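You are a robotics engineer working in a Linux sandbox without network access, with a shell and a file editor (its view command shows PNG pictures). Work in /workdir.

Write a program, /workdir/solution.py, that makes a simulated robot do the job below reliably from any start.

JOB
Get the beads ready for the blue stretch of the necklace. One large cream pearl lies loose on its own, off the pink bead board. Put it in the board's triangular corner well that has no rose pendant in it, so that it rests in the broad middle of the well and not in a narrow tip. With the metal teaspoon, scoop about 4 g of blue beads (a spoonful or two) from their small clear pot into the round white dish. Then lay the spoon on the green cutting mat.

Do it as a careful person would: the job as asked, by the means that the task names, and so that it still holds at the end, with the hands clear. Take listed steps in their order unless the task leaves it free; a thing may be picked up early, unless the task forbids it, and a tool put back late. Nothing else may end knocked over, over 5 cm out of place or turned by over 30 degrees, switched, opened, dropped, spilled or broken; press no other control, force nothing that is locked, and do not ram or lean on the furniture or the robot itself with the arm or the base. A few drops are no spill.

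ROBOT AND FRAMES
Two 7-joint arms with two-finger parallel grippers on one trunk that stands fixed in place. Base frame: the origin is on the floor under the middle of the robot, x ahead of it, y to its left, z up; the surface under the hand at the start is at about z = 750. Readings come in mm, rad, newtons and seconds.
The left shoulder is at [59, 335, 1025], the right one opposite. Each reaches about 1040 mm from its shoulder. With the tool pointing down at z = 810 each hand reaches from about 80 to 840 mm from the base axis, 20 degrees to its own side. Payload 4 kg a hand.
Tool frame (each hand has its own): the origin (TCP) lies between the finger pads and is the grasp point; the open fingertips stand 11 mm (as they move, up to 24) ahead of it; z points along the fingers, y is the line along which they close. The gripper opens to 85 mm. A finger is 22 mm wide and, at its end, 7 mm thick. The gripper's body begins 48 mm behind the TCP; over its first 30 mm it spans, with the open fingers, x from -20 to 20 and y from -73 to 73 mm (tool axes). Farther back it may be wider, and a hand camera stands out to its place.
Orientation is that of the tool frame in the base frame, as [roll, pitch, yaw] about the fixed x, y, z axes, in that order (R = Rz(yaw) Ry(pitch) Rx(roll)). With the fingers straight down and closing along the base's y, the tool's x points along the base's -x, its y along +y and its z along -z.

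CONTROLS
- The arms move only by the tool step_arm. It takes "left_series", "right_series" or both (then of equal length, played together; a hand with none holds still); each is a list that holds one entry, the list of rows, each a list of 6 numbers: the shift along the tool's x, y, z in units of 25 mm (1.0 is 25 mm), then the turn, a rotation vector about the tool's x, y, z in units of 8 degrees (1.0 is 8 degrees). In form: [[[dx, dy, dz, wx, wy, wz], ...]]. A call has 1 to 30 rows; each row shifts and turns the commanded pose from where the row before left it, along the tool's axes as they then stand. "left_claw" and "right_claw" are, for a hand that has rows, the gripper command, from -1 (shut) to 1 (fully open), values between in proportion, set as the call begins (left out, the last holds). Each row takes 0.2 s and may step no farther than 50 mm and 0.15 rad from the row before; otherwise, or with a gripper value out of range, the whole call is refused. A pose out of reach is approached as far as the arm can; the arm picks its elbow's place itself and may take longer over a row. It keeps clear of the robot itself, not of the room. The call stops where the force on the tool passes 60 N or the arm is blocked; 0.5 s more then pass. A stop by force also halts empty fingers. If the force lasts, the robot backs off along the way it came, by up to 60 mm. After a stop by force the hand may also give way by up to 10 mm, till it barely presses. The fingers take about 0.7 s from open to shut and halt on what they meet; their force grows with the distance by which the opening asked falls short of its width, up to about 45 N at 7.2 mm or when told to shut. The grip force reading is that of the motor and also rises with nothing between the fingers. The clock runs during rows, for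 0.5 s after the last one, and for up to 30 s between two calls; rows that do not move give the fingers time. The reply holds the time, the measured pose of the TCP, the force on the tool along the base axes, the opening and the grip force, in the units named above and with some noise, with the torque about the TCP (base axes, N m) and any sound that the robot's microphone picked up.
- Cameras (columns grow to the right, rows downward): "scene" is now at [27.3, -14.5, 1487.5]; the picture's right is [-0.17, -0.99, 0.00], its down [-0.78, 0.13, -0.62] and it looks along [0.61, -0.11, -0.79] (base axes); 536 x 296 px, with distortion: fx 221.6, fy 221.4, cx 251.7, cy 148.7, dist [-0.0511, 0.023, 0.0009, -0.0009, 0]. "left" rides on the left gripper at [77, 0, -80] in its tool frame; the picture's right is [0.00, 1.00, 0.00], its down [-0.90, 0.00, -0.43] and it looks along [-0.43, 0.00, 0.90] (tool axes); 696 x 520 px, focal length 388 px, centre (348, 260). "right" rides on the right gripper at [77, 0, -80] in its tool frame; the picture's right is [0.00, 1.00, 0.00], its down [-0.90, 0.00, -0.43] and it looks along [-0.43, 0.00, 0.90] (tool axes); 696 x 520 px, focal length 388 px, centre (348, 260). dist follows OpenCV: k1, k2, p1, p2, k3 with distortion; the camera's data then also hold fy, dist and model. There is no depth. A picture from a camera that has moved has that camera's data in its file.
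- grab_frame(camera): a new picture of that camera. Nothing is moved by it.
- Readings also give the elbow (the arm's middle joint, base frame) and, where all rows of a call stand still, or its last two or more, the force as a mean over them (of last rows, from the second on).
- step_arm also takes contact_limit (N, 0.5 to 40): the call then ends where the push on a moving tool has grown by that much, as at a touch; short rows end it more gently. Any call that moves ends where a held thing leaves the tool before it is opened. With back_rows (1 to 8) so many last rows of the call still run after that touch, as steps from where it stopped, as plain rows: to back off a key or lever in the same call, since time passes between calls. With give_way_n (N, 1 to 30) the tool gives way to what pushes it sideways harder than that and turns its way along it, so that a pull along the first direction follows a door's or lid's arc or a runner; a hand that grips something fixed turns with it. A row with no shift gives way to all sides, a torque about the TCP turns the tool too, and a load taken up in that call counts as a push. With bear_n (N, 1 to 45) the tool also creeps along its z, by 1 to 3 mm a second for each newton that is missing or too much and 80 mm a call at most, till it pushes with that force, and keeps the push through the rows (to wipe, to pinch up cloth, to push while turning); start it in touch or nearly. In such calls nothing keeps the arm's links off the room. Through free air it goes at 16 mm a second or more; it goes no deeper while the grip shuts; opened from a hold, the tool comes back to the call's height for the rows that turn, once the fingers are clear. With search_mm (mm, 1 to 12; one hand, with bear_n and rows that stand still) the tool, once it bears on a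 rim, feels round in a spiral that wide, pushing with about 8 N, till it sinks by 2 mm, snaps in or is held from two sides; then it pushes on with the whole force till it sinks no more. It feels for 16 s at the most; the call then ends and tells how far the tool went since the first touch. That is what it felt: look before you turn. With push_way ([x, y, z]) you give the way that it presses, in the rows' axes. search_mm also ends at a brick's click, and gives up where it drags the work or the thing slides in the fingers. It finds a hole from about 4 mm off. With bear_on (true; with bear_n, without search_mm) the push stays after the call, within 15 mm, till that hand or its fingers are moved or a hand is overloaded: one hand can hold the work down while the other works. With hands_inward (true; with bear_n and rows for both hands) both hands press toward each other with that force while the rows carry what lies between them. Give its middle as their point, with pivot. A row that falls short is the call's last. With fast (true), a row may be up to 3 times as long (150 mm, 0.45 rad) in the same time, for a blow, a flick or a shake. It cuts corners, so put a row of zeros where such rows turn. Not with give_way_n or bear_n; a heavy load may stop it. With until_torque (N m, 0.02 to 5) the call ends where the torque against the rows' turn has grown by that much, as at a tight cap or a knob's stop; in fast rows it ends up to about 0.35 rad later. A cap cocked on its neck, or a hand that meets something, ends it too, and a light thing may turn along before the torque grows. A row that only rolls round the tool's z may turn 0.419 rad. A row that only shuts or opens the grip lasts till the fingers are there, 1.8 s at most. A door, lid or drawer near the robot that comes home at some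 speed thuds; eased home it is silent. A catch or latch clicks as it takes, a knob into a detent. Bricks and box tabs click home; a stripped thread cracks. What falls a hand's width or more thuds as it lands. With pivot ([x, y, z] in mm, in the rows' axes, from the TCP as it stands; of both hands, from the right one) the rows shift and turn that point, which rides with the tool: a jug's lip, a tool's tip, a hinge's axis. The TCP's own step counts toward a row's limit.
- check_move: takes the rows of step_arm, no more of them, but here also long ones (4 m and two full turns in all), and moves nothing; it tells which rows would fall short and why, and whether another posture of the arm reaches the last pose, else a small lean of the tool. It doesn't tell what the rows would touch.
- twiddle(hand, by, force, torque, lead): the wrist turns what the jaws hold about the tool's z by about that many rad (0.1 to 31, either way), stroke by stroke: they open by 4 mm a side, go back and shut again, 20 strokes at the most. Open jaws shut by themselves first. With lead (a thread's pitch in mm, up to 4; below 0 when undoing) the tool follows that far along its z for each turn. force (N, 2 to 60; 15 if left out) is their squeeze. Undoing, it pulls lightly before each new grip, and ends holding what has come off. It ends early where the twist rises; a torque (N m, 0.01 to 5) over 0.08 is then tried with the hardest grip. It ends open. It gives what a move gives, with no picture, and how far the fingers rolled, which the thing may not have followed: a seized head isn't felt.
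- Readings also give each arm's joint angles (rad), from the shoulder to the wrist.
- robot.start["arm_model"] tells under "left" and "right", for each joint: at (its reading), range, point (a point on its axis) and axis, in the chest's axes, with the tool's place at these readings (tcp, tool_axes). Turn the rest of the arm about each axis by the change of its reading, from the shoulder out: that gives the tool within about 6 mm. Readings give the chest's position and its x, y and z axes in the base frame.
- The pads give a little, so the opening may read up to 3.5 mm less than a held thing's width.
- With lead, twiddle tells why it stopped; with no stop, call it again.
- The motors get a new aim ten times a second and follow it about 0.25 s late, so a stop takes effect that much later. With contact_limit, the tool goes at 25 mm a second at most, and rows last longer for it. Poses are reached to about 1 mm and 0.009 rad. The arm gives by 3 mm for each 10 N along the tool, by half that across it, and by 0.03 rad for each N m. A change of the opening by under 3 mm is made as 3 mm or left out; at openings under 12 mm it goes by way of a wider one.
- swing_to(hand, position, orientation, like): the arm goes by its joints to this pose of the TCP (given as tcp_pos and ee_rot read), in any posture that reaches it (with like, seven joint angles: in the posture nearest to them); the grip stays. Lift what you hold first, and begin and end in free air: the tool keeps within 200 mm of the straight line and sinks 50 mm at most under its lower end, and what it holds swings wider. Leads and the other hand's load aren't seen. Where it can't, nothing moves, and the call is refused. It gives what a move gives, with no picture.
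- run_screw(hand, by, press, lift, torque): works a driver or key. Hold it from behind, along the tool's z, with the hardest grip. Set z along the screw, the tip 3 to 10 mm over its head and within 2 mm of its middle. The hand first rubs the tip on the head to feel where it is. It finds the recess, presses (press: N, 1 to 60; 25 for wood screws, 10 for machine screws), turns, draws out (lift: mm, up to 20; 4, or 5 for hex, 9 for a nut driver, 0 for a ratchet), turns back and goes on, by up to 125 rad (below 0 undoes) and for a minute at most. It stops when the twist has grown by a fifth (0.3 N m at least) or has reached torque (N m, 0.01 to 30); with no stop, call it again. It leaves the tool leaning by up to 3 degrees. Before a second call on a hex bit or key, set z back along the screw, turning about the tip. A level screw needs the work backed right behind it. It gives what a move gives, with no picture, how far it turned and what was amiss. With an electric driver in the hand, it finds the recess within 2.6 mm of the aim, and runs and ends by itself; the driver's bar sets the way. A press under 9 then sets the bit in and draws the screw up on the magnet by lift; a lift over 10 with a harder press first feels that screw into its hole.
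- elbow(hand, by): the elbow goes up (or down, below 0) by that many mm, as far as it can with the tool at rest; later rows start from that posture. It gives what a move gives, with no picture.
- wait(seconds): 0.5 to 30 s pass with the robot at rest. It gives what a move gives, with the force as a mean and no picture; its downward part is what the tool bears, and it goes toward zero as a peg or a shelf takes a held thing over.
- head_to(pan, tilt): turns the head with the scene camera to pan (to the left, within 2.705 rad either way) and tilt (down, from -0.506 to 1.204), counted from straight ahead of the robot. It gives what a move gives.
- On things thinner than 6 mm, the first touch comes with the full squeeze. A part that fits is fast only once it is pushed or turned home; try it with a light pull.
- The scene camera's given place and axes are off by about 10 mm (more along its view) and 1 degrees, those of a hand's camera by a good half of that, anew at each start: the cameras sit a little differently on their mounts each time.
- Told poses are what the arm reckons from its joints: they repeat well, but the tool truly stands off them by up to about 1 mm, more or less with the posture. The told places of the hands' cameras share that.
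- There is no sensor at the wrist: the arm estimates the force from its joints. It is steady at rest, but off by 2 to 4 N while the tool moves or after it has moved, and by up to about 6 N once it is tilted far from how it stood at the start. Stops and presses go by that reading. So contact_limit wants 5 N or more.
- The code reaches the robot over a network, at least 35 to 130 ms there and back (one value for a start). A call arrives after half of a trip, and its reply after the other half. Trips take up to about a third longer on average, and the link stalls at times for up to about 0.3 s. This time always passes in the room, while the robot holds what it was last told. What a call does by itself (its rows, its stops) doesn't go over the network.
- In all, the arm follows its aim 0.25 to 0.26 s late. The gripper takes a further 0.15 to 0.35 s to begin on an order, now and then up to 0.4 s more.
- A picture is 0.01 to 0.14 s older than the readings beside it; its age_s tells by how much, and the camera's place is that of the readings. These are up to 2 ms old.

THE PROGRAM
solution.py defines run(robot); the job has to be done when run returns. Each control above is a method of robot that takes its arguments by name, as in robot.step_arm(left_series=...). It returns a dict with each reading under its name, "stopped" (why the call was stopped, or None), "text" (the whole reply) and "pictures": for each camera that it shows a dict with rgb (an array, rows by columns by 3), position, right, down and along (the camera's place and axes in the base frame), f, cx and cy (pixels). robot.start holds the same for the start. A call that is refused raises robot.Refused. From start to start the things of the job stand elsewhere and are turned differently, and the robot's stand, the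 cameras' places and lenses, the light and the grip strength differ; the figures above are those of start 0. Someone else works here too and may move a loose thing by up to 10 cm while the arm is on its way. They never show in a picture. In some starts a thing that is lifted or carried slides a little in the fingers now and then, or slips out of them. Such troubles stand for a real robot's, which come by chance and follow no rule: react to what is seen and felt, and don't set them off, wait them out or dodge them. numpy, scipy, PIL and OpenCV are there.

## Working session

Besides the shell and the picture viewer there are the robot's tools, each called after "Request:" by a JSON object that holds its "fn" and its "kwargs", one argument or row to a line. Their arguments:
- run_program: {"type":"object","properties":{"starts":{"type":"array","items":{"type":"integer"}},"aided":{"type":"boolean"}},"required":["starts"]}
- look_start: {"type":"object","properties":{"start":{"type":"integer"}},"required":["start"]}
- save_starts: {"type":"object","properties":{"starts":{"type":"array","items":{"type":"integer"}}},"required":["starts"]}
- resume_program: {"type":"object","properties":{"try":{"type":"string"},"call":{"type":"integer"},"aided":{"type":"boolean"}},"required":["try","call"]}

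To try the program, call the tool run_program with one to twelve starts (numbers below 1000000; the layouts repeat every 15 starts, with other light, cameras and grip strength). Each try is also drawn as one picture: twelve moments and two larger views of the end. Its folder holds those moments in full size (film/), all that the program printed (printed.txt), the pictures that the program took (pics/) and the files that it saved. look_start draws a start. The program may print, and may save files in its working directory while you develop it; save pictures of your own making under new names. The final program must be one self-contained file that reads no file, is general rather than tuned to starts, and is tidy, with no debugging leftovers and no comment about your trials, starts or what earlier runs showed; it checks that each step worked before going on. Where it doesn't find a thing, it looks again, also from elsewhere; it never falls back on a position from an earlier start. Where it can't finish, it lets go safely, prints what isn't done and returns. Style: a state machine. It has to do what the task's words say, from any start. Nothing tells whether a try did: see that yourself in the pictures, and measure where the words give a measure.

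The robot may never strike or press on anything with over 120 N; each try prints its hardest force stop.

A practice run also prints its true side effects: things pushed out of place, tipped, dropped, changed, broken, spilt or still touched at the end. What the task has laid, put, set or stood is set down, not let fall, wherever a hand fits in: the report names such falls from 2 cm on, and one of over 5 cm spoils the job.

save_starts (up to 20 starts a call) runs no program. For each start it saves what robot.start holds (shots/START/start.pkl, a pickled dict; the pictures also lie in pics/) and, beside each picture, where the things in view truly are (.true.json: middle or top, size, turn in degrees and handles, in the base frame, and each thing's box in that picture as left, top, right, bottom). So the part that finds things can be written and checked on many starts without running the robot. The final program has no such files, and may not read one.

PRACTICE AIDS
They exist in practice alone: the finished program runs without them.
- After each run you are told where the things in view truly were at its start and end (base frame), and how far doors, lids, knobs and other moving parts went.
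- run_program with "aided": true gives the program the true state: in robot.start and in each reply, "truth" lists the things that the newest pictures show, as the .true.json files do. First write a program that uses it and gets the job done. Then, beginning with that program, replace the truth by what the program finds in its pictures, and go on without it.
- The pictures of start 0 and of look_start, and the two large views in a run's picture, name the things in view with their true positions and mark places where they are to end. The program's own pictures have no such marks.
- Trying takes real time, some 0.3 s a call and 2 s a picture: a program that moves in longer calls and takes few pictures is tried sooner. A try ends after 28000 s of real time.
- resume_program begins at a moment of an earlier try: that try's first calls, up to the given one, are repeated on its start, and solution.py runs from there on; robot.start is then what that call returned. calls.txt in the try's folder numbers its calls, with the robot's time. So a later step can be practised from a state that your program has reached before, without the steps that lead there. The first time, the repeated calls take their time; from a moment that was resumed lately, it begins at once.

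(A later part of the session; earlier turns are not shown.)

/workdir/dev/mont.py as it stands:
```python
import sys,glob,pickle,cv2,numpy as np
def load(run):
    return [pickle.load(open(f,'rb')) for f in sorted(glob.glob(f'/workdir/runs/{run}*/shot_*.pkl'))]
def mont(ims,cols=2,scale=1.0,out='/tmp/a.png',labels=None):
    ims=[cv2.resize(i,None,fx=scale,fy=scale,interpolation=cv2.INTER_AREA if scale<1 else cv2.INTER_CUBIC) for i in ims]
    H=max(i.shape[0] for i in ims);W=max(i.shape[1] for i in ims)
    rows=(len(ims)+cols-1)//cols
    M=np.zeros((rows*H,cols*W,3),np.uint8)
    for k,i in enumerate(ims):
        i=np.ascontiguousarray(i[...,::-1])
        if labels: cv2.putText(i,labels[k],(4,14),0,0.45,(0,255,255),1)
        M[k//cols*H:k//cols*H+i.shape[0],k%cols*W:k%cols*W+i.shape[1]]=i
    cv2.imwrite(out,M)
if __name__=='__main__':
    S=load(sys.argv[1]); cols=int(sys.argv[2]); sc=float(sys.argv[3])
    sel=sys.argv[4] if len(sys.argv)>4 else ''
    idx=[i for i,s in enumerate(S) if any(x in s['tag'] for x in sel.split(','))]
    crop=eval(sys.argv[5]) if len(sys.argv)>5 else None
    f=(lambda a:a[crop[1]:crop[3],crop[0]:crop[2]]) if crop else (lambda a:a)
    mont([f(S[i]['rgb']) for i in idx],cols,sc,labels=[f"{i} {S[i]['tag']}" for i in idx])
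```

```bash
cd /workdir; sed -n 555,975p solution.py
```

```text
        raise Setback(f"the {self.side} hand cannot get there")


# ---------------------------------------------------------------- finding the things

PEARL_RADIUS, BEAD_RADIUS = 4.0, 3.6
POT_RADIUS, POT_HEIGHT, POT_INNER_RADIUS = 30.5, 60.0, 27.5
HEAP_TOP = TABLE + 29.0
DISH_RADIUS, DISH_HEIGHT = 57.3, 31.0
BOARD_WIDTH, BOARD_TOP = 240.0, MAT_TOP + 13.0
WELL_INSET = (38.1, 35.7)
WELL_FLOOR = MAT_TOP + 2.0
SPOON_LENGTH, SPOON_RIM = 140.0, 8.5
HANDLE_DROOP = 9.0
# Distance behind the bowl's tip, half width, and height over the bowl's rim.
SPOON_SHAPE = np.array([(0, 0, 0), (0.6, 2.3, 0), (2, 4.3, 0), (5, 7.1, 0), (10, 10.3, 0), (16, 12.8, 0),
                        (20, 13.9, 0), (24, 14.4, 0), (28, 14.3, 0), (32, 13.3, 0), (37, 10.7, 0),
                        (41, 7.0, 0), (44, 2.8, 0), (48, 2.2, 3), (56, 2.1, 4.5), (70, 2.7, 4),
                        (98, 3.8, -1), (125, 4.3, -5), (136, 4.3, -6.5), (139, 2.8, -7), (140, 0, -7)])


def whole_view(view, cell, z):
    """A chart of about all that a view shows of the table."""
    height = view.origin[2] - z
    return Chart(view.on_plane(view.middle, z), min(1.1 * height, 480.0), cell, z)


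def disc_mean(image, radius):
    kernel = disc(radius).astype(np.float32)
    return cv2.filter2D(image.astype(np.float32), -1, kernel / kernel.sum(), borderType=cv2.BORDER_CONSTANT)


def peak(score):
    return np.array(np.unravel_index(np.argmax(score), score.shape))


def largest(mask):
    labels, count = ndimage.label(mask)
    return labels == 1 + np.argmax(np.bincount(labels[mask] - 1)) if count else mask


def ring_values(image, radius, count=12):
    """For each cell, the image's values at places evenly round it."""
    return np.stack([np.roll(image, np.round(radius * heading(yaw)[:2]).astype(int), axis=(0, 1))
                     for yaw in np.arange(count) * 360.0 / count])


def find_mat(views):
    """The mat's front edge (x) and its right and left edges (y)."""
    points = []
    for view in views:
        chart = whole_view(view, 3.0, MAT_TOP)
        mask = opened(view.sample(closed(view.green, 4).astype(np.uint8), chart.points), 5)
        labels, count = ndimage.label(mask)
        points += [chart.points[labels == k] for k in range(1, count + 1) if np.sum(labels == k) > 900]
    if not points:
        return None
    points = np.concatenate(points)
    return np.percentile(points[:, 0], 0.5), *np.percentile(points[:, 1], [0.2, 99.8])


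def find_board(views):
    """About the middle of the bead board's front edge."""
    points = []
    for view in views:
        chart = whole_view(view, 3.0, MAT_TOP + 5.0)
        mask = opened(closed(view.sample(view.pink.astype(np.uint8), chart.points), 3), 4)
        mask &= grown(view.sample(view.green.astype(np.uint8), chart.points), 40)
        if mask.any():
            points.append(chart.points[largest(mask)])
    if not points:
        return None
    points = np.concatenate(points)
    front = np.percentile(points[:, 0], 1.0)
    sides = np.percentile(points[points[:, 0] < front + 50.0, 1], [1.0, 99.0])
    return np.array([front, sides.mean(), 0.0])


def on_board(board, points):
    """Places given from the middle of the board's front edge, in the base frame."""
    return at_height(board, 0.0) + np.asarray(points, float) @ turned("z", board[2]).T


def fit_board(view, board, searches):
    """The middle of the board's front edge and its turn, or None."""
    half, z = BOARD_WIDTH / 2.0, MAT_TOP + 1.0
    edges = np.concatenate([segments_of(np.linspace(first, last, 21)) for first, last in (
        ((90, half, z), (8, half, z)), ((0, half - 8, z), (0, 0, z)),
        ((0, 0, z), (0, 8 - half, z)), ((8, -half, z), (90, -half, z)))])
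    evidence = np.clip(view.tints[1], -0.1, 0.2) + 0.2 * view.tints[0]
    board, share = fit_outline(view, evidence, lambda trial: on_board(trial, edges), board,
                               (20.0, 20.0, 8.0), searches)
    return board if share > 0.3 else None


def well_middle(board, side):
    """The broad middle of the front corner well on that side (1 left, -1 right)."""
    return on_board(board, (WELL_INSET[0], side * (BOARD_WIDTH / 2.0 - WELL_INSET[1]), WELL_FLOOR))


def well_clutter(view, board, side):
    """How much fine relief, such as a pendant's, is seen over a well's middle."""
    chart = Chart(well_middle(board, side), 12.0, 0.5, BOARD_TOP)
    bright, red, _ = view.tints
    relief = np.abs(bright - cv2.medianBlur(bright, 5)) + np.abs(red - blurred(red, 3.0))
    seen = view.shows(chart.points)
    return float(np.mean(view.sample(relief, chart.points)[seen])) if seen.mean() > 0.5 else None


def find_pearls(view, near=None, reach=0.0):
    """Lone, pale, pearl-sized spots as (score, middle), the most distinct first."""
    z = MAT_TOP + 2.5
    chart = whole_view(view, 1.0, z) if near is None else Chart(near, reach + 12.0, 0.5, z)
    seen = view.shows(chart.points)
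    colour = view.sample(np.minimum(view.colour, 0.35) * (view.blue < 0.3), chart.points)
    bright = view.sample(view.tints[0], chart.points)
    inner, outer = 3.0 / chart.cell, 8.0 / chart.cell
    contrast = ring_values(blurred(colour, 1.0 / chart.cell), outer, 20) - disc_mean(colour, inner)
    brighter = disc_mean(bright, inner) - ring_values(blurred(bright, 1.0 / chart.cell), outer, 20)
    contrast += 0.12 * np.clip(brighter, 0.0, 1.0)
    score = contrast.min(axis=0) * ~grown(~np.pad(seen[1:-1, 1:-1], 1), 9.0 / chart.cell)
    score *= (disc_mean(colour, inner) < 0.22) & (disc_mean(view.sample(view.blue, chart.points), inner) < 0.1)
    strength = contrast.mean(axis=0)
    spots = []
    while len(spots) < 6 and score.max() > 0.06:
        cell = peak(score)
        close = np.linalg.norm(chart.points - chart.place(cell), axis=-1) < 6.0
        weights = np.maximum(1e-9, strength[close] - 0.5 * strength[tuple(cell)])
        middle = np.average(chart.points[close], axis=0, weights=weights)
        z = ground_at(view, middle, 10.0) + PEARL_RADIUS
        spots.append((float(score.max()), view.on_plane(view.project(middle), z)))
        score[grown(close, 6.0 / chart.cell)] = 0.0
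    return spots


def ground_at(view, point, radius):
    """The height of what a thing lies on, judged by the colours round it."""
    ring = circle(point, radius, point[2], 24)
    if view.sample(view.pink.astype(np.float32), ring).mean() > 0.5:
        return WELL_FLOOR
    return MAT_TOP if view.sample(view.green.astype(np.float32), ring).mean() > 0.5 else TABLE


def find_dish(view):
    """The middle of the round white dish, or None."""
    chart = whole_view(view, 3.0, TABLE + DISH_HEIGHT)
    seen = view.shows(chart.points)
    bright = view.tints[0] > np.median(view.tints[0][view.clear]) - 0.35
    white = view.sample((((view.colour < 0.11) & bright) | (view.blue > 0.3)).astype(np.float32), chart.points) * seen
    plain = white * (view.sample(view.blue, chart.points) < 0.3)
    inner, outer = (DISH_RADIUS - 5.0) / chart.cell, (DISH_RADIUS + 16.0) / chart.cell
    score = disc_mean(white, inner) - ring_values(blurred(white, 1.5), outer).mean(axis=0)
    score *= disc_mean(plain, inner) > 0.4
    if score.max() < 0.5:
        return None
    middle, share = fit_outline(view, -np.minimum(view.colour, 0.25),
                                lambda trial: segments_of(circle(trial, trial[2], chart.z)),
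                                at_height(chart.place(peak(score)), DISH_RADIUS), (20.0, 20.0, 1.0), (12.0, 5.0, 3.0))
    return at_height(middle, TABLE) if share > 0.3 else None


def find_pot(view):
    """The middle of the pot, by its heap of blue beads, or None."""
    chart = whole_view(view, 2.0, HEAP_TOP)
    seen = view.shows(chart.points)
    blue = view.sample(np.minimum(1.0, 2.0 * view.blue), chart.points)
    inner = (POT_INNER_RADIUS - 4.0) / chart.cell
    around = np.maximum(blurred(blue, 1.5), 0.5 * ~seen)
    score = disc_mean(blue, inner) - ring_values(around, 50.0 / chart.cell).mean(axis=0)
    grain = view.sample(np.abs(view.tints[0] - blurred(view.tints[0], 3.0)), chart.points)
    score *= disc_mean(grain, 0.6 * inner) > 0.035
    if score.max() < 0.7:
        return None
    chart = Chart(chart.place(peak(score)), 48.0, 0.75, HEAP_TOP)
    red, _, blue = np.moveaxis(view.sample(blurred(view.rgb, 0.8), chart.points), 2, 0)
    lit = (blue - 1.15 * red) * (view.sample(view.blue, chart.points) > 0.95)
    if np.sum(lit > 0.0) < 500:
        return None
    heap = largest(closed(opened(lit > 0.5 * np.percentile(lit[lit > 0.0], 90), 1.5), 8))
    if not heap.any():
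        return None
    hull = cv2.moments(cv2.convexHull(np.argwhere(heap).astype(np.int32)))
    return at_height(chart.place([hull["m10"] / hull["m00"], hull["m01"] / hull["m00"]]), TABLE)


def heap_is_at(view, pot):
    """Whether the heap of blue beads is still at the pot's place, as far as that is in view."""
    points = circle(pot, 0.7 * POT_INNER_RADIUS, HEAP_TOP - 5.0, 24)
    seen = view.shows(points)
    return not seen.any() or np.mean(view.sample(view.blue, points)[seen] > 0.3) > 0.45


def find_beads(view, middle, reach):
    """The pixels of the blue beads that lie open to view at about the height of a point near them."""
    scale = view.f / ((middle - view.origin) @ view.axes[:, 2])
    radius = BEAD_RADIUS * scale
    red, _, blue = np.moveaxis(blurred(view.rgb, 0.6), 2, 0)
    lit = np.clip(blue - 1.15 * red, 0.0, 2.0 * red)
    blobs = blurred(lit, 0.42 * radius) - 0.8 * blurred(lit, 0.75 * radius)
    rows, columns = np.nonzero((blobs == ndimage.maximum_filter(blobs, footprint=disc(0.8 * radius)))
                               & (blurred(view.blue, 0.3 * radius) > 0.8))
    pixels = np.column_stack([columns, rows])
    strength = blobs[rows, columns] / np.median(view.rgb[..., 1][view.clear])
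    return pixels[(np.linalg.norm(pixels - view.project(middle), axis=1) < reach * scale) & (strength > 0.08)]


def count_in_dish(view, dish):
    return len(find_beads(view, dish + 8.0 * UP, DISH_RADIUS - 8.0))


def spoon_outline(length=SPOON_LENGTH):
    """The spoon's edge, anticlockwise, in its own frame: from the bowl's tip, x forward, z up."""
    lengths = np.r_[0.0, np.cumsum(np.linalg.norm(np.diff(SPOON_SHAPE, axis=0), axis=1))]
    side = np.column_stack([np.interp(np.arange(0.0, lengths[-1], 2.0), lengths, column)
                            for column in SPOON_SHAPE.T]) * [-1.0, 1.0, 1.0]
    side = side[side[:, 0] >= -length]
    return np.concatenate([side[:0:-1] * [1.0, -1.0, 1.0], side])


def metal(view):
    """High where a pixel looks like bare steel rather than wood, mat or shadow."""
    bright = view.tints[0]
    ground = cv2.resize(cv2.medianBlur((cv2.resize(bright, None, fx=0.25, fy=0.25) * 40).astype(np.uint8), 41),
                        bright.shape[::-1]) / 40.0
    greyness = np.clip(1.0 - view.colour / 0.25, 0.0, 1.0)
    return (greyness + np.clip(np.abs(ground - bright) - 0.15, 0.0, 0.6)).astype(np.float32)


def fit_spoon(view, tip, yaw, searches):
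    """The tip and the heading of a lying spoon, refined from a guess, or None."""
    outline = segments_of(spoon_outline())
    fitted, share = fit_outline(
        view, metal(view), lambda trial: at_height(trial, tip[2]) + outline @ turned("z", trial[2]).T,
        (tip[0], tip[1], yaw), (8.0, 8.0, 8.0), searches)
    return (at_height(fitted, tip[2]), float(fitted[2])) if share > 0.4 else None


def spoon_match(view):
    """The score, the middle and the heading of what looks most like the lying spoon.

    Bowl and handle each have to stand out on both sides; the weakest two of these contrasts count.
    """
    chart = whole_view(view, 2.5, TABLE + SPOON_RIM + 1.5)
    seen = view.shows(chart.points)
    cell_pixels = chart.cell * view.f / (view.origin[2] - TABLE)
    image = view.sample(blurred(metal(view), 0.3 * cell_pixels), chart.points)
    image[~seen] = np.median(image[seen])
    off_board = view.sample(view.pink.astype(np.uint8), chart.points) == 0
    free = (seen & off_board & (np.linalg.norm(chart.points[..., :2], axis=-1) < FARTHEST_REACH)).astype(np.float32)
    steps = np.arange(-34, 35) * chart.cell
    grid = np.stack(np.meshgrid(steps, steps, indexing="ij"), axis=-1)
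    best = (0.0, None, None)
    for yaw in np.arange(0.0, 180.0, 4.0):
        behind, aside = SPOON_LENGTH / 2.0 - grid @ heading(yaw)[:2], grid @ heading(yaw + 90.0)[:2]
        beyond = np.abs(aside) - np.interp(behind, SPOON_SHAPE[:, 0], SPOON_SHAPE[:, 1])
        kernels = []
        for first, last in ((0.0, 44.0), (55.0, 138.0)):
            part = (behind > first) & (behind < last)
            inside, outside = part & (beyond < 0.0), part & (beyond > 3.0) & (beyond < 11.0)
            kernels += [(inside / inside.sum() - flank / flank.sum()).astype(np.float32)
                        for flank in (outside & (aside > 0), outside & (aside < 0))]
        patch = ((behind > 0.0) & (behind < SPOON_LENGTH) & (np.abs(aside) < 20.0)).astype(np.float32)
        fits = cv2.filter2D(free, -1, patch, borderType=cv2.BORDER_CONSTANT) > 0.88 * patch.sum()
        for turn, way in ((0.0, 1), (180.0, -1)):
            contrasts = [cv2.filter2D(image, -1, kernel[::way, ::way]) for kernel in kernels]
            score = fits * np.min([a + b for a, b in itertools.combinations(contrasts, 2)], axis=0) / 2.0
            if score.max() > best[0]:
                best = (score.max(), chart.place(peak(score)), yaw + turn)
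    return best


def find_spoon(*views):
    """The tip and the heading of the lying spoon, from the view that shows it best, or None."""
    score, middle, yaw, view = max(((*spoon_match(view), view) for view in views), key=lambda match: match[0])
    if score < np.interp(view.origin[2] - TABLE, (300.0, 400.0), (0.33, 0.4)):
        return None
    middle = view.on_plane(view.project(middle), ground_at(view, middle, 20.0) + SPOON_RIM)
    return fit_spoon(view, middle + SPOON_LENGTH / 2.0 * heading(yaw), yaw, (6.0, 3.0, 1.5))


def band_contrast(views, points, aside):
    """For each view, how far what it shows at some points differs from what lies on both sides of them."""
    contrasts = []
    for view in views:
        image = blurred(np.dstack(view.tints) * [0.7, 1.5, 1.5], 1.8)
        middle, left, right = (view.sample(image, points + shift * aside) for shift in (0.0, 8.0, -8.0))
        band = np.sqrt(np.maximum(0.0, np.sum((middle - left) * (middle - right), axis=-1)))
        contrasts.append(band / (band + 0.3) * view.shows(points))
    return np.array(contrasts)


def leaning_match(views, rim, radius, slopes):
    """The score, the tip, the heading and the dip of what looks most like the spoon leaning on a vessel's rim.

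    A trial gives the bearing of the place on the rim, the handle's skew and slope, and its height over the rim.
    """
    def handles(trials, lengths):
        around, skew, slope = np.radians(trials[:, :3]).T
        start = rim + np.column_stack([radius * np.cos(around), radius * np.sin(around), trials[:, 3]])
        cos, sin = np.cos(around + skew), np.sin(around + skew)
        outward = np.column_stack([cos * np.cos(slope), sin * np.cos(slope), np.sin(slope)])
        aside = np.column_stack([-sin, cos, 0.0 * skew])
        return start[:, None] + lengths[:, None] * outward[:, None], aside[:, None]

    bearings, skews = np.arange(0.0, 360.0, 170.0 / radius), np.arange(-48.0, 49.0, 6.0)
    trials = np.array(list(itertools.product(bearings, skews, slopes, [2.0])))
    nearby = np.array(list(itertools.product(range(-3, 4), repeat=4))) * [60.0 / radius, 2.0, 2.0, 1.5]
    length = 50.0
    for size in (1.0, 1.0, 0.5, 0.0):
        contrasts = band_contrast(views, *handles(trials, np.linspace(6.0, length - 3.0, 12))).mean(axis=2)
        scores = np.sqrt(contrasts).mean(axis=0) ** 2
        best, score = trials[np.argmax(scores)], scores.max()
        points, aside = handles(best[None], np.arange(126.0))
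        profile = band_contrast(views, points, aside)[:, 0].mean(axis=0)
        length = 40 + np.argmax(np.cumsum(profile - 0.5 * score)[40:])
        trials = best + size * nearby
    yaw, dip = best[0] + best[1] + 180.0, best[2] + HANDLE_DROOP
    tip = points[0, length] + turned("z", yaw) @ turned("y", dip) @ [SPOON_LENGTH, 0.0, -SPOON_SHAPE[-1, 2]]
    is_possible = length < 115 and -5.0 < best[3] < 12.0 and tip[2] > TABLE - 12.0
    return score * is_possible, tip, yaw, dip


class Hold:
    """How the spoon sits between the fingers.

    They pinch the handle at one place of the tool; the spoon may slide along and turn there.
    As the handle tapers, the fingers' opening tells of a slide, too.
    """

    PITCH = 45.0
    BEHIND_TIP = 98.0
    SLIDE_PER_OPENING = 15.0
    FRAME = tool_frame(0.0, PITCH)
    CORNER = np.array([-FINGER_HALF_WIDTH, 0.0, FINGER_TIP])
    PINCH = CORNER + FRAME.T @ UP * (SPOON_RIM - 1.4)

    def __init__(self, behind_tip=BEHIND_TIP, pitch=0.0, yaw=0.0, roll=0.0, opening=None):
        self.parameters, self.opening = (behind_tip, pitch, yaw, roll), opening
        self.axes = self.FRAME.T @ turned("z", yaw) @ turned("y", pitch) @ turned("x", roll)
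        self.tip = self.PINCH + self.axes @ [behind_tip, 0.0, 1.0]

    @property
    def is_secure(self):
        _, pitch, _, roll = self.parameters
        return abs(pitch) < 16.0 and abs(roll) < 11.0

    @property
    def can_scoop(self):
        behind_tip, pitch, _, _ = self.parameters
        return self.is_secure and behind_tip > 80.0 and abs(pitch) < 11.0

    def pose(self, tip, yaw, pitch=0.0):
        """The tool's pose that puts the bowl's tip there, heading yaw and dipping by pitch."""
        frame = turned("z", yaw) @ turned("y", pitch) @ self.axes.T
        return np.array(tip, float) - frame @ self.tip, frame

    def spoon(self, pose):
        """The tip and the heading of the spoon with the tool at a pose."""
        return pose[0] + pose[1] @ self.tip, bearing(pose[1] @ self.axes[:, 1]) - 90.0

    def felt(self, opening):
        """The hold after the slide that a new opening tells of."""
        behind_tip, *turn = self.parameters
        return Hold(behind_tip + self.SLIDE_PER_OPENING * (opening - self.opening), *turn, opening)

    def seen(self, view, roll=0.01):
        """The hold as the hand's own camera shows it, allowing for so much roll, or None."""
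        edge = segments_of(spoon_outline(75.0))

        def outline(trial):
            hold = Hold(*trial)
            return view.tcp + (hold.tip + edge @ hold.axes.T) @ view.tool.T

        evidence, best = np.maximum(metal(view), view.blue), (None, 0.0)
        for change in ((0.0, 0.0), (0.0, 5.0), (0.0, -5.0), (-6.0, 0.0), (6.0, 0.0), (0.0, 11.0)):
            fit = fit_outline(view, evidence, outline, np.add(self.parameters, (*change, 0.0, 0.0)),
                              (2.0, 3.0, 0.6, roll), (4.0, 2.0, 1.2))
            best = max(best, fit, key=lambda fit: fit[1])
            if best[1] > 0.7:
                break
        return Hold(*best[0], self.opening) if best[1] > 0.5 else None

    def load(self, view):
        """How many beads the bowl carries, without their darker mirror images, with those that a heap hides."""
        tip, axes = view.tcp + view.tool @ self.tip, view.tool @ self.axes
        pixels = find_beads(view, tip - 20.0 * axes[:, 0], 32.0)
        rays, eye = view.rays(pixels) @ axes, (view.origin - tip) @ axes
        ahead, aside, _ = (eye - rays * eye[2] / rays[:, 2:]).T
        overhang = np.interp(-ahead, (15.0, 25.0), (10.0, -0.5))
        inside = (np.abs(aside) < np.interp(-ahead, SPOON_SHAPE[:, 0], SPOON_SHAPE[:, 1]) + overhang) & (ahead > -42.0)
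        red, _, blue = blurred(view.rgb, 2.0)[pixels[inside, 1], pixels[inside, 0]].T
        paleness = red * red / blue
        seen = np.sum(paleness > 0.55 * paleness.max(initial=0.0))
        return int(seen + 0.45 * max(0, seen - 3) + 0.5)


# ---------------------------------------------------------------- the job

# The nearly shut gripper's outer points, in the tool frame.
GRIPPER = np.array([(x, side * y, z) for side in (1, 0, -1) for x, y, z in (
    (11, 20, 24), (-11, 20, 24), (14, 32, 0), (-14, 32, 0), (20, 50, -30), (-20, 50, -30),
    (20, 68, -55), (-20, 68, -55), (-55, 30, -52), (-72, 30, -82), (-90, 30, -113), (100, 45, -65))], float)
YAWS = np.arange(-180.0, 180.0, 15.0)
CARRY = 80.0
# The height at which a hand clears a spoon that stands in the pot.
OVER_SPOON = TABLE + SPOON_LENGTH + 30.0
# Where a hand looks down from, ahead of the robot and to the hand's own side.
LOOKOUTS = ((400.0, 200.0), (420.0, 470.0), (560.0, 160.0), (330.0, 90.0))

# Ways of the bowl's tip: ahead of the vessel's middle, height over the table, dip.
SCOOP_IN = ((-10, 70, 72), (-10, 40, 72))
SCOOP_UNDER = ((-7, 6, 72), (6, 5, 62), (23, 6, 48))
SCOOP_UP = ((25, 22, 38), (25, 34, 28), (24, 44, 19))
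SCOOP_OUT = ((17, 49, 16), (17, 57, 8), (18, 69, 0), (16, 85, 0))
SHED = ((12, 47, 28), (6, 45, 45), (0, 45, 72))
# While pouring, the fingers and the handle stay higher than the pot, which may stand behind the dish.
POUR = ((14, 76, 0), (14, 44, 20), (10, 21, 36), (-4, 20, 56), (-8, 20, 72))
POUR_OUT = ((0, 34, 35), (12, 62, 10), (30, 76, 0))
POUR_LANES = (-8.0, 20.0, -24.0)

BEAD_GRAMS = 0.23
```

```bash
cd /workdir; sed -n 975,1330p solution.py
```

```text
BEAD_GRAMS = 0.23
FEWEST_BEADS, MOST_BEADS = 16, 19
# Beads that stay in the bowl, and the dip at which the others roll off.
SHED_DIPS = ((4, 43), (7, 39), (9, 36))
# Openings under which the fingers hold nothing, and hold the handle by its flat sides.
EMPTY, FLAT = 1.5, 3.8

PARTS = {"survey": "the table could not be surveyed",
         "pearl": "the pearl is not seen to rest in the middle of its well",
         "beads": "the dish is not seen to hold about 4 g of beads",
         "spoon": "the spoon is not seen to lie on the mat"}
MOST_FUMBLES, MOST_SETBACKS, MOST_STATES = 2, 8, 90


class Job:
    """The state machine: each state is a method that returns the next state or raises Setback."""

    def __init__(self, robot):
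        link = Link(robot)
        self.arms = [Arm(link, "left"), Arm(link, "right")]
        self.arm, self.parked = self.arms[0], set()
        self.ahead, self.done = list(PARTS), set()
        self.setbacks = self.states = 0
        # What is known of the table.
        self.mat_views, self.not_pearls, self.not_spoons = [], [], []
        self.mat = self.board = self.well_side = None
        self.pearl = self.pot = self.dish = self.spoon = None
        self.beads = self.load = self.scoops = self.pours = 0
        self.counted = True
        # What the working hand holds, and what is planned for it.
        self.picked_at = self.hold = self.spoon_home = None
        self.fumbles = 0
        self.pearl_way = self.trips = self.spoon_goals = None
        self.scoop_yaw = self.pour_yaw = self.shed_dip = 0.0
        self.spoon_is_turned = False
        # Where the hand was when the spoon slipped out, and how the spoon then leans in a vessel.
        self.lost_at = self.leaning = None

    def run(self):
        state = self.survey
        while state is not None:
            self.states += 1
            try:
                state = state()
            except Setback as setback:
                print(f"{state.__name__}: {setback}")
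                self.setbacks += 1
                state = self.recover
            if state is not None and (self.setbacks > MOST_SETBACKS or self.states > MOST_STATES):
                self.leave_part()
                state = self.recover if self.ahead else self.finish

    # ------------------------------------------------------------ keeping track of the parts

    def leave_part(self):
        self.ahead = self.ahead[1:] if "survey" in self.done else []
        self.setbacks = self.states = 0

    def part_done(self):
        self.done.add(self.ahead[0])
        self.leave_part()
        return self.resume

    def resume(self):
        """Start the first open part, or start it again."""
        if not self.ahead:
            return self.finish
        if self.ahead[0] == "survey":
            return self.survey
        if self.ahead[0] == "pearl":
            return self.choose_well if self.well_side is None else self.pick_pearl
        if self.hold is None:
            return self.plan_spoon if self.lost_at is None else self.look_in_vessels
        return self.check_load if self.ahead[0] == "beads" else self.lay_spoon

    def recover(self):
        """Get the hand clear after a setback and go on from what it holds."""
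        arm = self.arm
        if self.picked_at is None or arm.opening < EMPTY:
            slipped = self.picked_at is not None and self.spoon_home is not None
            self.picked_at = self.hold = None
            if self.ahead[0] != "pearl":
                self.spoon = None
            if slipped:
                self.lost_at = arm.pose[0]
            self.counted &= self.load == 0
            arm.grip(arm.opening + 5.0)
            arm.rise(OVER_SPOON if slipped else arm.TRAVEL_HEIGHT)
            return self.resume
        self.fumbles += 1
        if self.hold is None:
            return self.put_back
        if self.fumbles < MOST_FUMBLES + 3:
            tip, _ = self.hold.spoon(arm.pose)
            arm.move([raised(arm.pose, max(0.0, TABLE + CARRY + 10.0 - tip[2]))], 15.0)
        return self.put_back if self.fumbles > MOST_FUMBLES or arm.opening < FLAT else self.resume

    def put_back(self):
        """Set down what the hand holds, if it can where it was taken from."""
        if self.hold is None:
            self.arm.begin([[raised(self.picked_at, CARRY), self.picked_at]], loaded=True)
            self.set_down(self.picked_at)
        else:
            self.lay_at([(self.spoon_home, -1.0)] + self.mat_places())
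        return self.resume

    def finish(self):
        steps = [functools.partial(self.park, arm) for arm in self.arms]
        for step in [self.put_back, self.let_go] * (self.picked_at is not None) + steps:
            try:
                step()
            except Setback as setback:
                print(f"finish: {setback}")
        undone = [text for part, text in PARTS.items() if part not in self.done]
        print("Not done: " + "; ".join(undone) + "." if undone else
              f"The job is done; the dish holds {self.beads} beads, about {self.beads * BEAD_GRAMS:.1f} g.")

    def let_go(self):
        if self.picked_at is not None:
            self.set_down((at_height(self.arm.pose[0], self.picked_at[0][2]), self.arm.pose[1]))

    # ------------------------------------------------------------ moving and looking

    def work_with(self, arm):
        """Make room for one arm by parking the other."""
        for other in self.arms:
            if other is not arm:
                self.park(other)
        self.parked.discard(arm)
        self.arm = arm
        return arm

    def park(self, arm):
        if arm not in self.parked:
            place = np.array([280.0, arm.sign * 680.0, TABLE + 270.0])
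            arm.begin([[(place, tool_frame(yaw))] for yaw in YAWS], opening=FULLY_OPEN)
            self.parked.add(arm)

    def nearest_arm(self, point):
        return min(self.arms, key=lambda arm: gap(arm.reach.shoulder, point))

    def begin_with_either(self, point, ways, costs, opening):
        """Begin the best way with the arm nearest to a point, or else with the other."""
        nearest, other = sorted(self.arms, key=lambda arm: gap(arm.reach.shoulder, point))
        try:
            return self.work_with(nearest).begin(ways, costs, opening)
        except Setback:
            return self.work_with(other).begin(ways, costs, opening)

    def pinch(self, grasp, hover, narrowest, widest):
        """Feel down to what a thing lies on and shut the fingers round it."""
        arm = self.arm
        arm.move([raised(grasp, hover)], 12.0)
        arm.lower(raised(grasp, -6.0))
        if arm.pose[0][2] > grasp[0][2] + 4.0:
            raise Setback("a finger came down on something")
        arm.move([raised(arm.pose, 0.9)])
        if not narrowest < arm.grip(0.0) < widest:
            raise Setback("the fingers missed")
        self.picked_at, self.lost_at, self.fumbles = arm.pose, None, 0

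    def set_down(self, release):
        arm = self.arm
        arm.lower(raised(release, 0.5))
        arm.grip(arm.opening + 16.0)
        self.picked_at = self.hold = None
        arm.move([raised(arm.pose, 20.0)], 8.0)
        arm.move([raised(arm.pose, 70.0)], 20.0)

    def overview(self, arm, x, y):
        """A picture of the table from high up."""
        turns = np.arange(0.0, 61.0, 15.0)
        place = np.array([x, arm.sign * y, TABLE + 350.0])
        arm.begin([[(place, tool_frame(arm.sign * (turn - 180.0)))] for turn in turns], turns / 100.0, FULLY_OPEN)
        return arm.look()

    def close_look(self, arm, target, distance):
        """A picture of a target from the robot's side, with the fingers wide open."""
        choices = list(itertools.product((0.0, 20.0, 40.0, 70.0), (0.0, 12.0)))
        arm.begin([[aimed(target, distance, arm.sign * (turn - 180.0), 90.0 + lean)] for turn, lean in choices],
                  [turn / 300.0 + lean / 100.0 for turn, lean in choices], FULLY_OPEN)
        return arm.look()

    def search(self, name, find, near=None):
        """Look from one place after another, first close to near, until find gives something."""
        looks = [functools.partial(self.overview, x=x, y=y)
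                 for x, y in np.roll(LOOKOUTS, -(self.setbacks // 2), axis=0)]
        arms = self.arms if near is None else sorted(self.arms, key=lambda arm: gap(arm.reach.shoulder, near))
        choices = list(itertools.product(looks, arms))
        if near is not None:
            close = functools.partial(self.close_look, target=at_height(near, TABLE), distance=330.0)
            choices.insert(0, (close, arms[0]))
        for look, arm in choices:
            try:
                found = find(look(self.work_with(arm)))
            except Setback:
                continue
            if found is not None:
                return found
        raise Setback(f"the {name} is nowhere to be seen")

    def clearance(self, points):
        """How far some points stay from the pot and the dish, counting those low enough to meet them."""
        least = 60.0
        for middle, radius, height in ((self.pot, POT_RADIUS, POT_HEIGHT), (self.dish, DISH_RADIUS, DISH_HEIGHT)):
            if middle is not None:
                beside = np.linalg.norm(points[:, :2] - middle[:2], axis=1) - radius
                least = min(least, np.maximum(beside, 2.0 * (points[:, 2] - TABLE - height)).min())
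        return least

    def hand_clearance(self, poses):
        return self.clearance(np.concatenate([place + GRIPPER @ frame.T for place, frame in poses]))

    def note_vessels(self, view):
        """Take note where a picture shows the pot or the dish for the first time, or moved."""
        def newest(known, seen):
            return seen if seen is not None and (known is None or 15.0 < gap(known, seen) < 130.0) else known

        self.pot, self.dish = newest(self.pot, find_pot(view)), newest(self.dish, find_dish(view))

    # ------------------------------------------------------------ getting to know the table

    def survey(self):
        self.parked.clear()
        self.mat_views = []
        views = []
        for arm in self.arms:
            view = self.overview(arm, *LOOKOUTS[0])
            arm.gains = balanced(view)
            views.append(View({**view.picture, "gains": arm.gains}))
        self.mat = find_mat(views) or self.search("mat", lambda view: find_mat([view]))
        for arm, edge in zip(self.arms, (self.mat[2], self.mat[1])):
            self.calibrate_camera(self.work_with(arm), np.array([self.mat[0] + 45.0, edge - arm.sign * 110.0, MAT_TOP]))
        views = [View(view.picture, arm.mount) for view, arm in zip(views, self.arms)]
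        self.mat_views += views
        self.mat, self.board = find_mat(self.mat_views), find_board(views)
        for view in views:
            self.note_vessels(view)
        self.spoon = find_spoon(*views)
        self.pearl = self.likeliest_pearl([spot for view in views for spot in find_pearls(view)])
        return self.part_done()

    def calibrate_camera(self, arm, target):
        pictures = []
        for distance, yaw, shift in ((280.0, 160.0, (0, 0)), (220.0, 85.0, (0, 0)), (220.0, 10.0, (0, 0)),
                                     (280.0, 85.0, (-40, -50)), (200.0, 160.0, (0, -40))):
            point = target + [shift[0], arm.sign * shift[1], 0.0]
            backs = (0.0, 30.0, 60.0)
            arm.begin([[aimed(point - [back, 0.0, 0.0], distance, -arm.sign * yaw)] for back in backs],
                      np.divide(backs, 200.0), FULLY_OPEN)
            pictures.append(arm.look().picture)
        mount, marks = calibrate(pictures, target + [30.0, 0.0, 0.0])
        if marks < 60:
            raise Setback(f"the {arm.side} camera could not be calibrated")
        arm.mount = mount
        self.mat_views += [View(picture, mount) for picture in pictures]

    # ------------------------------------------------------------ the pearl

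    def choose_well(self):
        if self.board is None:
            self.board = self.search("board", lambda view: find_board([view]))
        view = self.close_look(self.work_with(self.nearest_arm(self.board)), on_board(self.board, (22, 0, BOARD_TOP)),
                               200.0 + 15.0 * self.setbacks)
        self.board = fit_board(view, self.board, (20.0, 8.0, 3.0, 2.0))
        if self.board is None:
            raise Setback("the board's front edge was not made out")
        clutter = {side: well_clutter(view, self.board, side) for side in (1, -1)}
        if None in clutter.values() or max(clutter.values()) < 1.5 * min(clutter.values()):
            raise Setback("the well with the pendant was not made out")
        self.well_side = min(clutter, key=clutter.get)
        self.not_pearls += [middle for _, middle in find_pearls(self.look_at_well())
                            if self.over_board(middle) and gap(middle, self.well) > 10.0]
        return self.pick_pearl

    @property
    def well(self):
        return well_middle(self.board, self.well_side)

    def look_at_well(self):
        view = self.close_look(self.work_with(self.nearest_arm(self.well)), self.well - [12.0, 0.0, 0.0], 170.0)
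        board = fit_board(view, self.board, (6.0, 2.0, 2.0))
        if board is None:
            self.board = self.well_side = None
            raise Setback("the board is not where it was")
        self.board = board
        return view

    def over_board(self, point):
        ahead, aside, _ = turned("z", self.board[2]).T @ (point - at_height(self.board, 0.0))
        return ahead > -3.0 and abs(aside) < BOARD_WIDTH / 2.0 + 3.0

    def likeliest_pearl(self, spots, least=0.09):
        """The best spot that is not part of something else."""
        for score, middle in sorted(spots, key=lambda spot: -spot[0]):
            on_spoon = self.spoon is not None and min(
                gap(middle, self.spoon[0] - back * heading(self.spoon[1])) for back in range(0, 141, 10)) < 15.0
            on_the_board = self.board is not None and self.over_board(middle)
            beside_well = self.well_side is not None and gap(middle, self.well) < 60.0
            ruled_out = any(gap(middle, other) <= 6.0 for other in self.not_pearls)
            if (score >= least and not on_spoon and not ruled_out and (beside_well or not on_the_board)
                    and self.clearance(middle[None]) > 3.0):
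                return middle
        return None

    def pearl_ways(self, pearl):
        """Ways to pick the pearl and set it in the well, and their costs."""
        ways, costs = [], []
        for yaw, well_yaw in itertools.product(self.board[2] + YAWS, self.board[2] + YAWS[::6]):
            if abs(wrapped(yaw - well_yaw)) > (5.0 if self.over_board(pearl) else 95.0):
                continue
            grasp = pearl + (FINGER_TIP - PEARL_RADIUS) * UP, tool_frame(yaw)
            release = self.well + FINGER_TIP * UP, tool_frame(well_yaw)
            for height in (BOARD_TOP + 14.0, TABLE + POT_HEIGHT + 15.0):
                carry = [(at_height(pose[0], height + FINGER_TIP), pose[1]) for pose in (grasp, release)]
                if self.hand_clearance(between(*carry, 12)) > 8.0:
                    break
            ways.append([raised(grasp, 90.0), grasp, *carry, release])
            costs.append(max(0.0, 25.0 - self.hand_clearance([grasp])) / 30.0 + (height - TABLE) / 300.0
                         + abs(wrapped(yaw - well_yaw)) / 900.0)
        return ways, costs

    def pick_pearl(self):
        pearl, self.pearl = self.pearl, None
        if pearl is None:
            pearl = self.search("pearl", lambda view: self.likeliest_pearl(find_pearls(view)),
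                                near=self.well - [90.0, 0.0, 0.0])
        if gap(pearl, self.well) < 6.0:
            return self.check_pearl
        ways, costs = self.pearl_ways(pearl)
        way = ways[self.begin_with_either((pearl + self.well) / 2.0, ways, costs, 24.0)]
        arm = self.arm
        for hover, reach, shift in ((90.0, 110.0, 12.0), (28.0, 30.0, 5.0)):
            arm.move([raised(way[1], hover)], 20.0)
            view = arm.look()
            seen = self.likeliest_pearl(find_pearls(view, pearl, reach), 0.12)
            if seen is None:
                self.not_pearls += [pearl] * (hover > 50.0)
                raise Setback("the pearl is not where it was seen")
            if gap(seen, pearl) > shift:
                self.pearl = seen
                self.note_vessels(view)
                return self.pick_pearl
            way = [(pose[0] + seen - pearl, pose[1]) for pose in way[:3]] + way[3:]
            pearl = seen
        if self.over_board(pearl):
            arm.grip(12.0)
        self.pinch(way[1], 14.0 if self.over_board(pearl) else 6.0, 6.5, 10.0)
        self.pearl_way = way[2:]
        return self.place_pearl

    def place_pearl(self):
        arm = self.arm
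        lifted, over_well, release = self.pearl_way
        arm.move([lifted], 10.0)
        arm.move([over_well], 20.0)
```

```bash
cd /workdir; cat dev/build.sh dev/hook.py dev/lib.py; sed -n 420,556p solution.py
```

```text
#!/bin/bash
cd /workdir; cat src/*.py > solution.py
[ "$1" = final ] || cat dev/hook.py "$@" >> solution.py
python3 -m py_compile solution.py && wc -l solution.py


# ------------------------------------------------ development only
import pickle as _pickle, sys as _sys, time as _time
_n = [0]; _truth = [None]; _job = [None]
_call = Link.call
def _logged_call(self, control, **orders):
    try:
        reply = _call(self, control, **orders)
    except Setback as e:
        _log('REFUSED', e); raise
    if control == 'grab_frame': _truth[0] = reply.get('truth')
    if control == 'check_move' and 'short' in reply['text']: _log('check', reply['text'][:170])
    if control == 'step_arm' and _job[0].picked_at is not None:
        k = _job[0].arm.side + '_gripper_width'
        if abs(reply[k] - self.readings[k]) > 0.2 and reply[k] < 11: _log('slide', self.readings[k], reply[k])
    if control == 'swing_to': _log('swing', orders['hand'])
    if 'sound' in reply['text']: _log('sound', [l for l in reply['text'].split('\n') if 'sound' in l])
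    return reply
Link.call = _logged_call
def _log(*a):
    with open('log.txt', 'a') as f: print('%6.1f' % _job[0].arms[0].link.readings['time'], *a, file=f)
_look = Arm.look
def _saved_look(self):
    view = _look(self)
    f = _sys._getframe(1); names = ['x'] * (f.f_code.co_name == 'run')
    while f and f.f_code.co_name not in ('run', 'wrapper'): names.append(f.f_code.co_name); f = f.f_back
    j = _job[0]
    d = dict(view.picture, tag=names[-1], by=names[0], cam=self.side, mount=self.mount, truth=_truth[0], time=self.link.readings['time'],
             state={k: getattr(j, k) for k in ('pot', 'dish', 'spoon', 'pearl', 'board', 'mat', 'beads')}, hold=j.hold and j.hold.parameters, dip=j.shed_dip)
    _pickle.dump(d, open(f'shot_{_n[0]:03d}.pkl', 'wb')); _n[0] += 1
    return view
Arm.look = _saved_look
_init = Job.__init__
def _noted_init(self, robot):
    _init(self, robot); _job[0] = self
Job.__init__ = _noted_init
def _wrap(name):
    f = getattr(Job, name)
    @functools.wraps(f)
    def wrapper(self):
        t = _time.process_time()
        try:
            return f(self)
        except Setback as e:
            _log('SETBACK', e); raise
        finally:
            r = lambda v: None if v is None else np.round(np.asarray(v, float), 1).tolist()
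            _log(name, self.arm and self.arm.side, 'cpu %.1f' % (_time.process_time() - t), 'shots', _n[0], 'pot', r(self.pot), 'hold', r(self.hold and self.hold.parameters),
                 'w', self.arm and self.arm.opening, 'beads', self.beads, 'yaws', r([self.scoop_yaw, self.pour_yaw]), 'dip', self.shed_dip)
    setattr(Job, name, wrapper)
for _name in ('survey choose_well pick_pearl place_pearl check_pearl plan_spoon shift_spoon take_spoon aim_at_pot scoop pour weigh lay_spoon check_spoon finish '
              'check_load shed recover put_back look_in_vessels free_spoon').split():
    if hasattr(Job, _name): _wrap(_name)
_load = Hold.load
def _logged_load(self, view):
    n = _load(self, view); _log('   load', n); return n
Hold.load = _logged_load
_count = count_in_dish
def count_in_dish(view, dish):
    n = _count(view, dish); _log('   dish', n); return n
import sys,glob,pickle,time
sys.path.insert(0,'/workdir/dev')
from mont import mont
for _f in sorted(glob.glob('/workdir/src/*.py')): exec(compile(open(_f).read(),_f,'exec'))
def _ld(f):
    d=pickle.load(open(f,'rb'))
    if 'opening' not in d and d.get('cam') in('left','right'): d['opening']=d['rep'][d['cam']+'_gripper_width']
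    return d
def shots(run):
    S=[_ld(f) for f in sorted(glob.glob(f'/workdir/runs/{run}/shot_*.pkl'))]
    g={}
    for s in S:
        if s.get('cam') not in ('left','right'): continue
        if s['cam'] not in g: g[s['cam']]=balanced(View({**s,'gains':np.ones(3)}))
        s['gains']=g[s['cam']]
    return S
def runs(pat): return sorted([p.split('/')[-1] for p in glob.glob(f'/workdir/runs/{pat}')],key=lambda s:(s.split('_')[0],int(s.split('start')[1])))
def tr(s,name):
    for t in s['truth'] or []:
        if t['name']==name: return t
np.set_printoptions(precision=2,suppress=True,linewidth=170)
                    choices[key].append(postures[k])
        trials = [(k, posture) for k, way in enumerate(ways)
                  for posture in choices[way[0][0].tobytes() + way[0][1].tobytes()][:4]]
        best, postures = np.full(len(ways), -1.0), [None] * len(ways)
        if trials:
            rooms = self.follow(np.array([posture for _, posture in trials]), [ways[k] for k, _ in trials])
            for (k, posture), room in zip(trials, rooms):
                if room > best[k]:
                    best[k], postures[k] = room, posture
        return best, postures


class Link:
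    """The robot and its newest readings."""

    def __init__(self, robot):
        self.robot, self.readings = robot, robot.start

    def call(self, control, **orders):
        try:
            return getattr(self.robot, control)(**orders)
        except self.robot.Refused as refusal:
            raise Setback(f"{control} was refused: {refusal}") from refusal

    def act(self, control, **orders):
        self.readings = self.call(control, **orders)
        return self.readings["stopped"]


class Arm:
    """One arm with its gripper and its camera."""

    TRAVEL_HEIGHT = TABLE + 100.0
    LEAST_ROOM = 0.04

    def __init__(self, link, side):
        self.link, self.side = link, side
        self.sign = 1.0 if side == "left" else -1.0
        self.reach = Reach(link.robot.start, side)
        self.mount, self.gains = np.zeros(6), np.ones(3)

    def reading(self, name):
        return self.link.readings[f"{self.side}_{name}"]

    @property
    def pose(self):
        return np.array(self.reading("tcp_pos"), float), Rotation.from_euler("xyz", self.reading("ee_rot")).as_matrix()

    @property
    def opening(self):
        return float(self.reading("gripper_width"))

    def step(self, rows, opening=None, **limits):
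        if opening is not None:
            limits[f"{self.side}_claw"] = float(np.clip(2.0 * opening / FULLY_OPEN - 1.0, -1.0, 1.0))
        return self.link.act("step_arm", **{f"{self.side}_series": [rows]}, **limits)

    def move(self, poses, step=40.0, turn=0.13, opening=None):
        """Go through the poses in straight lines."""
        way = subdivided(self.pose, poses, step, turn)
        for first in range(0, len(way), 29):
            part = way[first:first + 29]
            stopped = self.step(rows_along(self.pose, part + part[-1:]), opening)
            if stopped:
                raise Setback(stopped)
            if np.linalg.norm(self.pose[0] - part[-1][0]) > 8.0 or angle_between(self.pose, part[-1]) > 0.06:
                raise Setback(f"the {self.side} hand fell short of its aim")

    def lower(self, pose):
        """Go slowly toward a pose and stop at a touch; tells whether there was one."""
        way = subdivided(self.pose, [pose], 2.0, 0.05)
        return any(self.step(rows_along(self.pose, way[first:first + 30]), contact_limit=6.0)
                   for first in range(0, len(way), 30))

    def rise(self, height=TRAVEL_HEIGHT):
        self.move([raised(self.pose, max(0.0, height - self.pose[0][2]))], 15.0)

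    def grip(self, opening):
        self.step([[0.0] * 6] * 6, opening)
        return self.opening

    def look(self):
        picture = self.link.call("grab_frame", camera=self.side)["pictures"][self.side]
        return View({**picture, "opening": self.opening, "gains": self.gains}, self.mount)

    def can(self, poses):
        rows = rows_along(self.pose, poses)
        return "short" not in self.link.call("check_move", **{f"{self.side}_series": [rows]})["text"]

    def lead_ins(self, goal):
        """The ways to a pose at a safe height: turning the short way round and the long way."""
        first, last = (raised(pose, max(0.0, self.TRAVEL_HEIGHT - pose[0][2])) for pose in (self.pose, goal))
        middle = between(first, last, 2)[0]
        return [[first, (middle[0], turned("z", turn) @ middle[1]), last] for turn in (0.0, 180.0)]

    def begin(self, ways, costs=0.0, opening=None, loaded=False):
        """Go to the first pose of the best of some ways, ready to follow it; returns its index."""
        costs = np.broadcast_to(costs, len(ways))
        leads = [lead + way for way in ways for lead in self.lead_ins(way[0])]
        room = self.reach.follow(self.reading("joint angles"), leads, 2)
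        turning = np.array([angle_between(lead[0], lead[1]) + angle_between(lead[1], lead[2]) for lead in leads])
        ranks = np.repeat(costs, 2) + 0.03 * turning - np.minimum(room, AMPLE_ROOM) + 9.0 * (room < self.LEAST_ROOM)
        for k in np.argsort(ranks)[:20]:
            if room[k] >= self.LEAST_ROOM and self.can(leads[k]):
                speed = (20.0, 0.09) if loaded else (40.0, 0.13)
                self.move(leads[k][:4], *speed, opening)
                return int(k // 2)
        if not loaded:
            return self.swing_into(ways, costs, opening)
        raise Setback(f"the {self.side} hand has no way to go on")

    def swing_into(self, ways, costs, opening):
        """Take up another posture, high over the table, from which one of the ways can be followed."""
        def aloft(pose):
            return at_height(pose[0] + 0.15 * (self.reach.shoulder - pose[0]), max(pose[0][2], TABLE + 230.0)), pose[1]

        entries = [[aloft(way[0])] + way for way in ways]
        room, postures = self.reach.enter(entries)
        tried = []
        for k in np.argsort(costs - np.minimum(room, AMPLE_ROOM)):
            if (room[k] < self.LEAST_ROOM or len(tried) > 7
                    or any(np.abs(postures[k] - other).max() < 0.3 for other in tried)):
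                continue
            tried.append(postures[k])
            self.rise()
            self.move([aloft(self.pose)])
            place, frame = entries[k][0]
            try:
                self.link.act("swing_to", hand=self.side, position=place.tolist(), like=postures[k].tolist(),
                              orientation=Rotation.from_matrix(frame).as_euler("xyz").tolist())
            except Setback:
                continue
            if self.can(entries[k]):
                self.move(entries[k][:2], opening=opening)
                return int(k)
        raise Setback(f"the {self.side} hand cannot get there")
```

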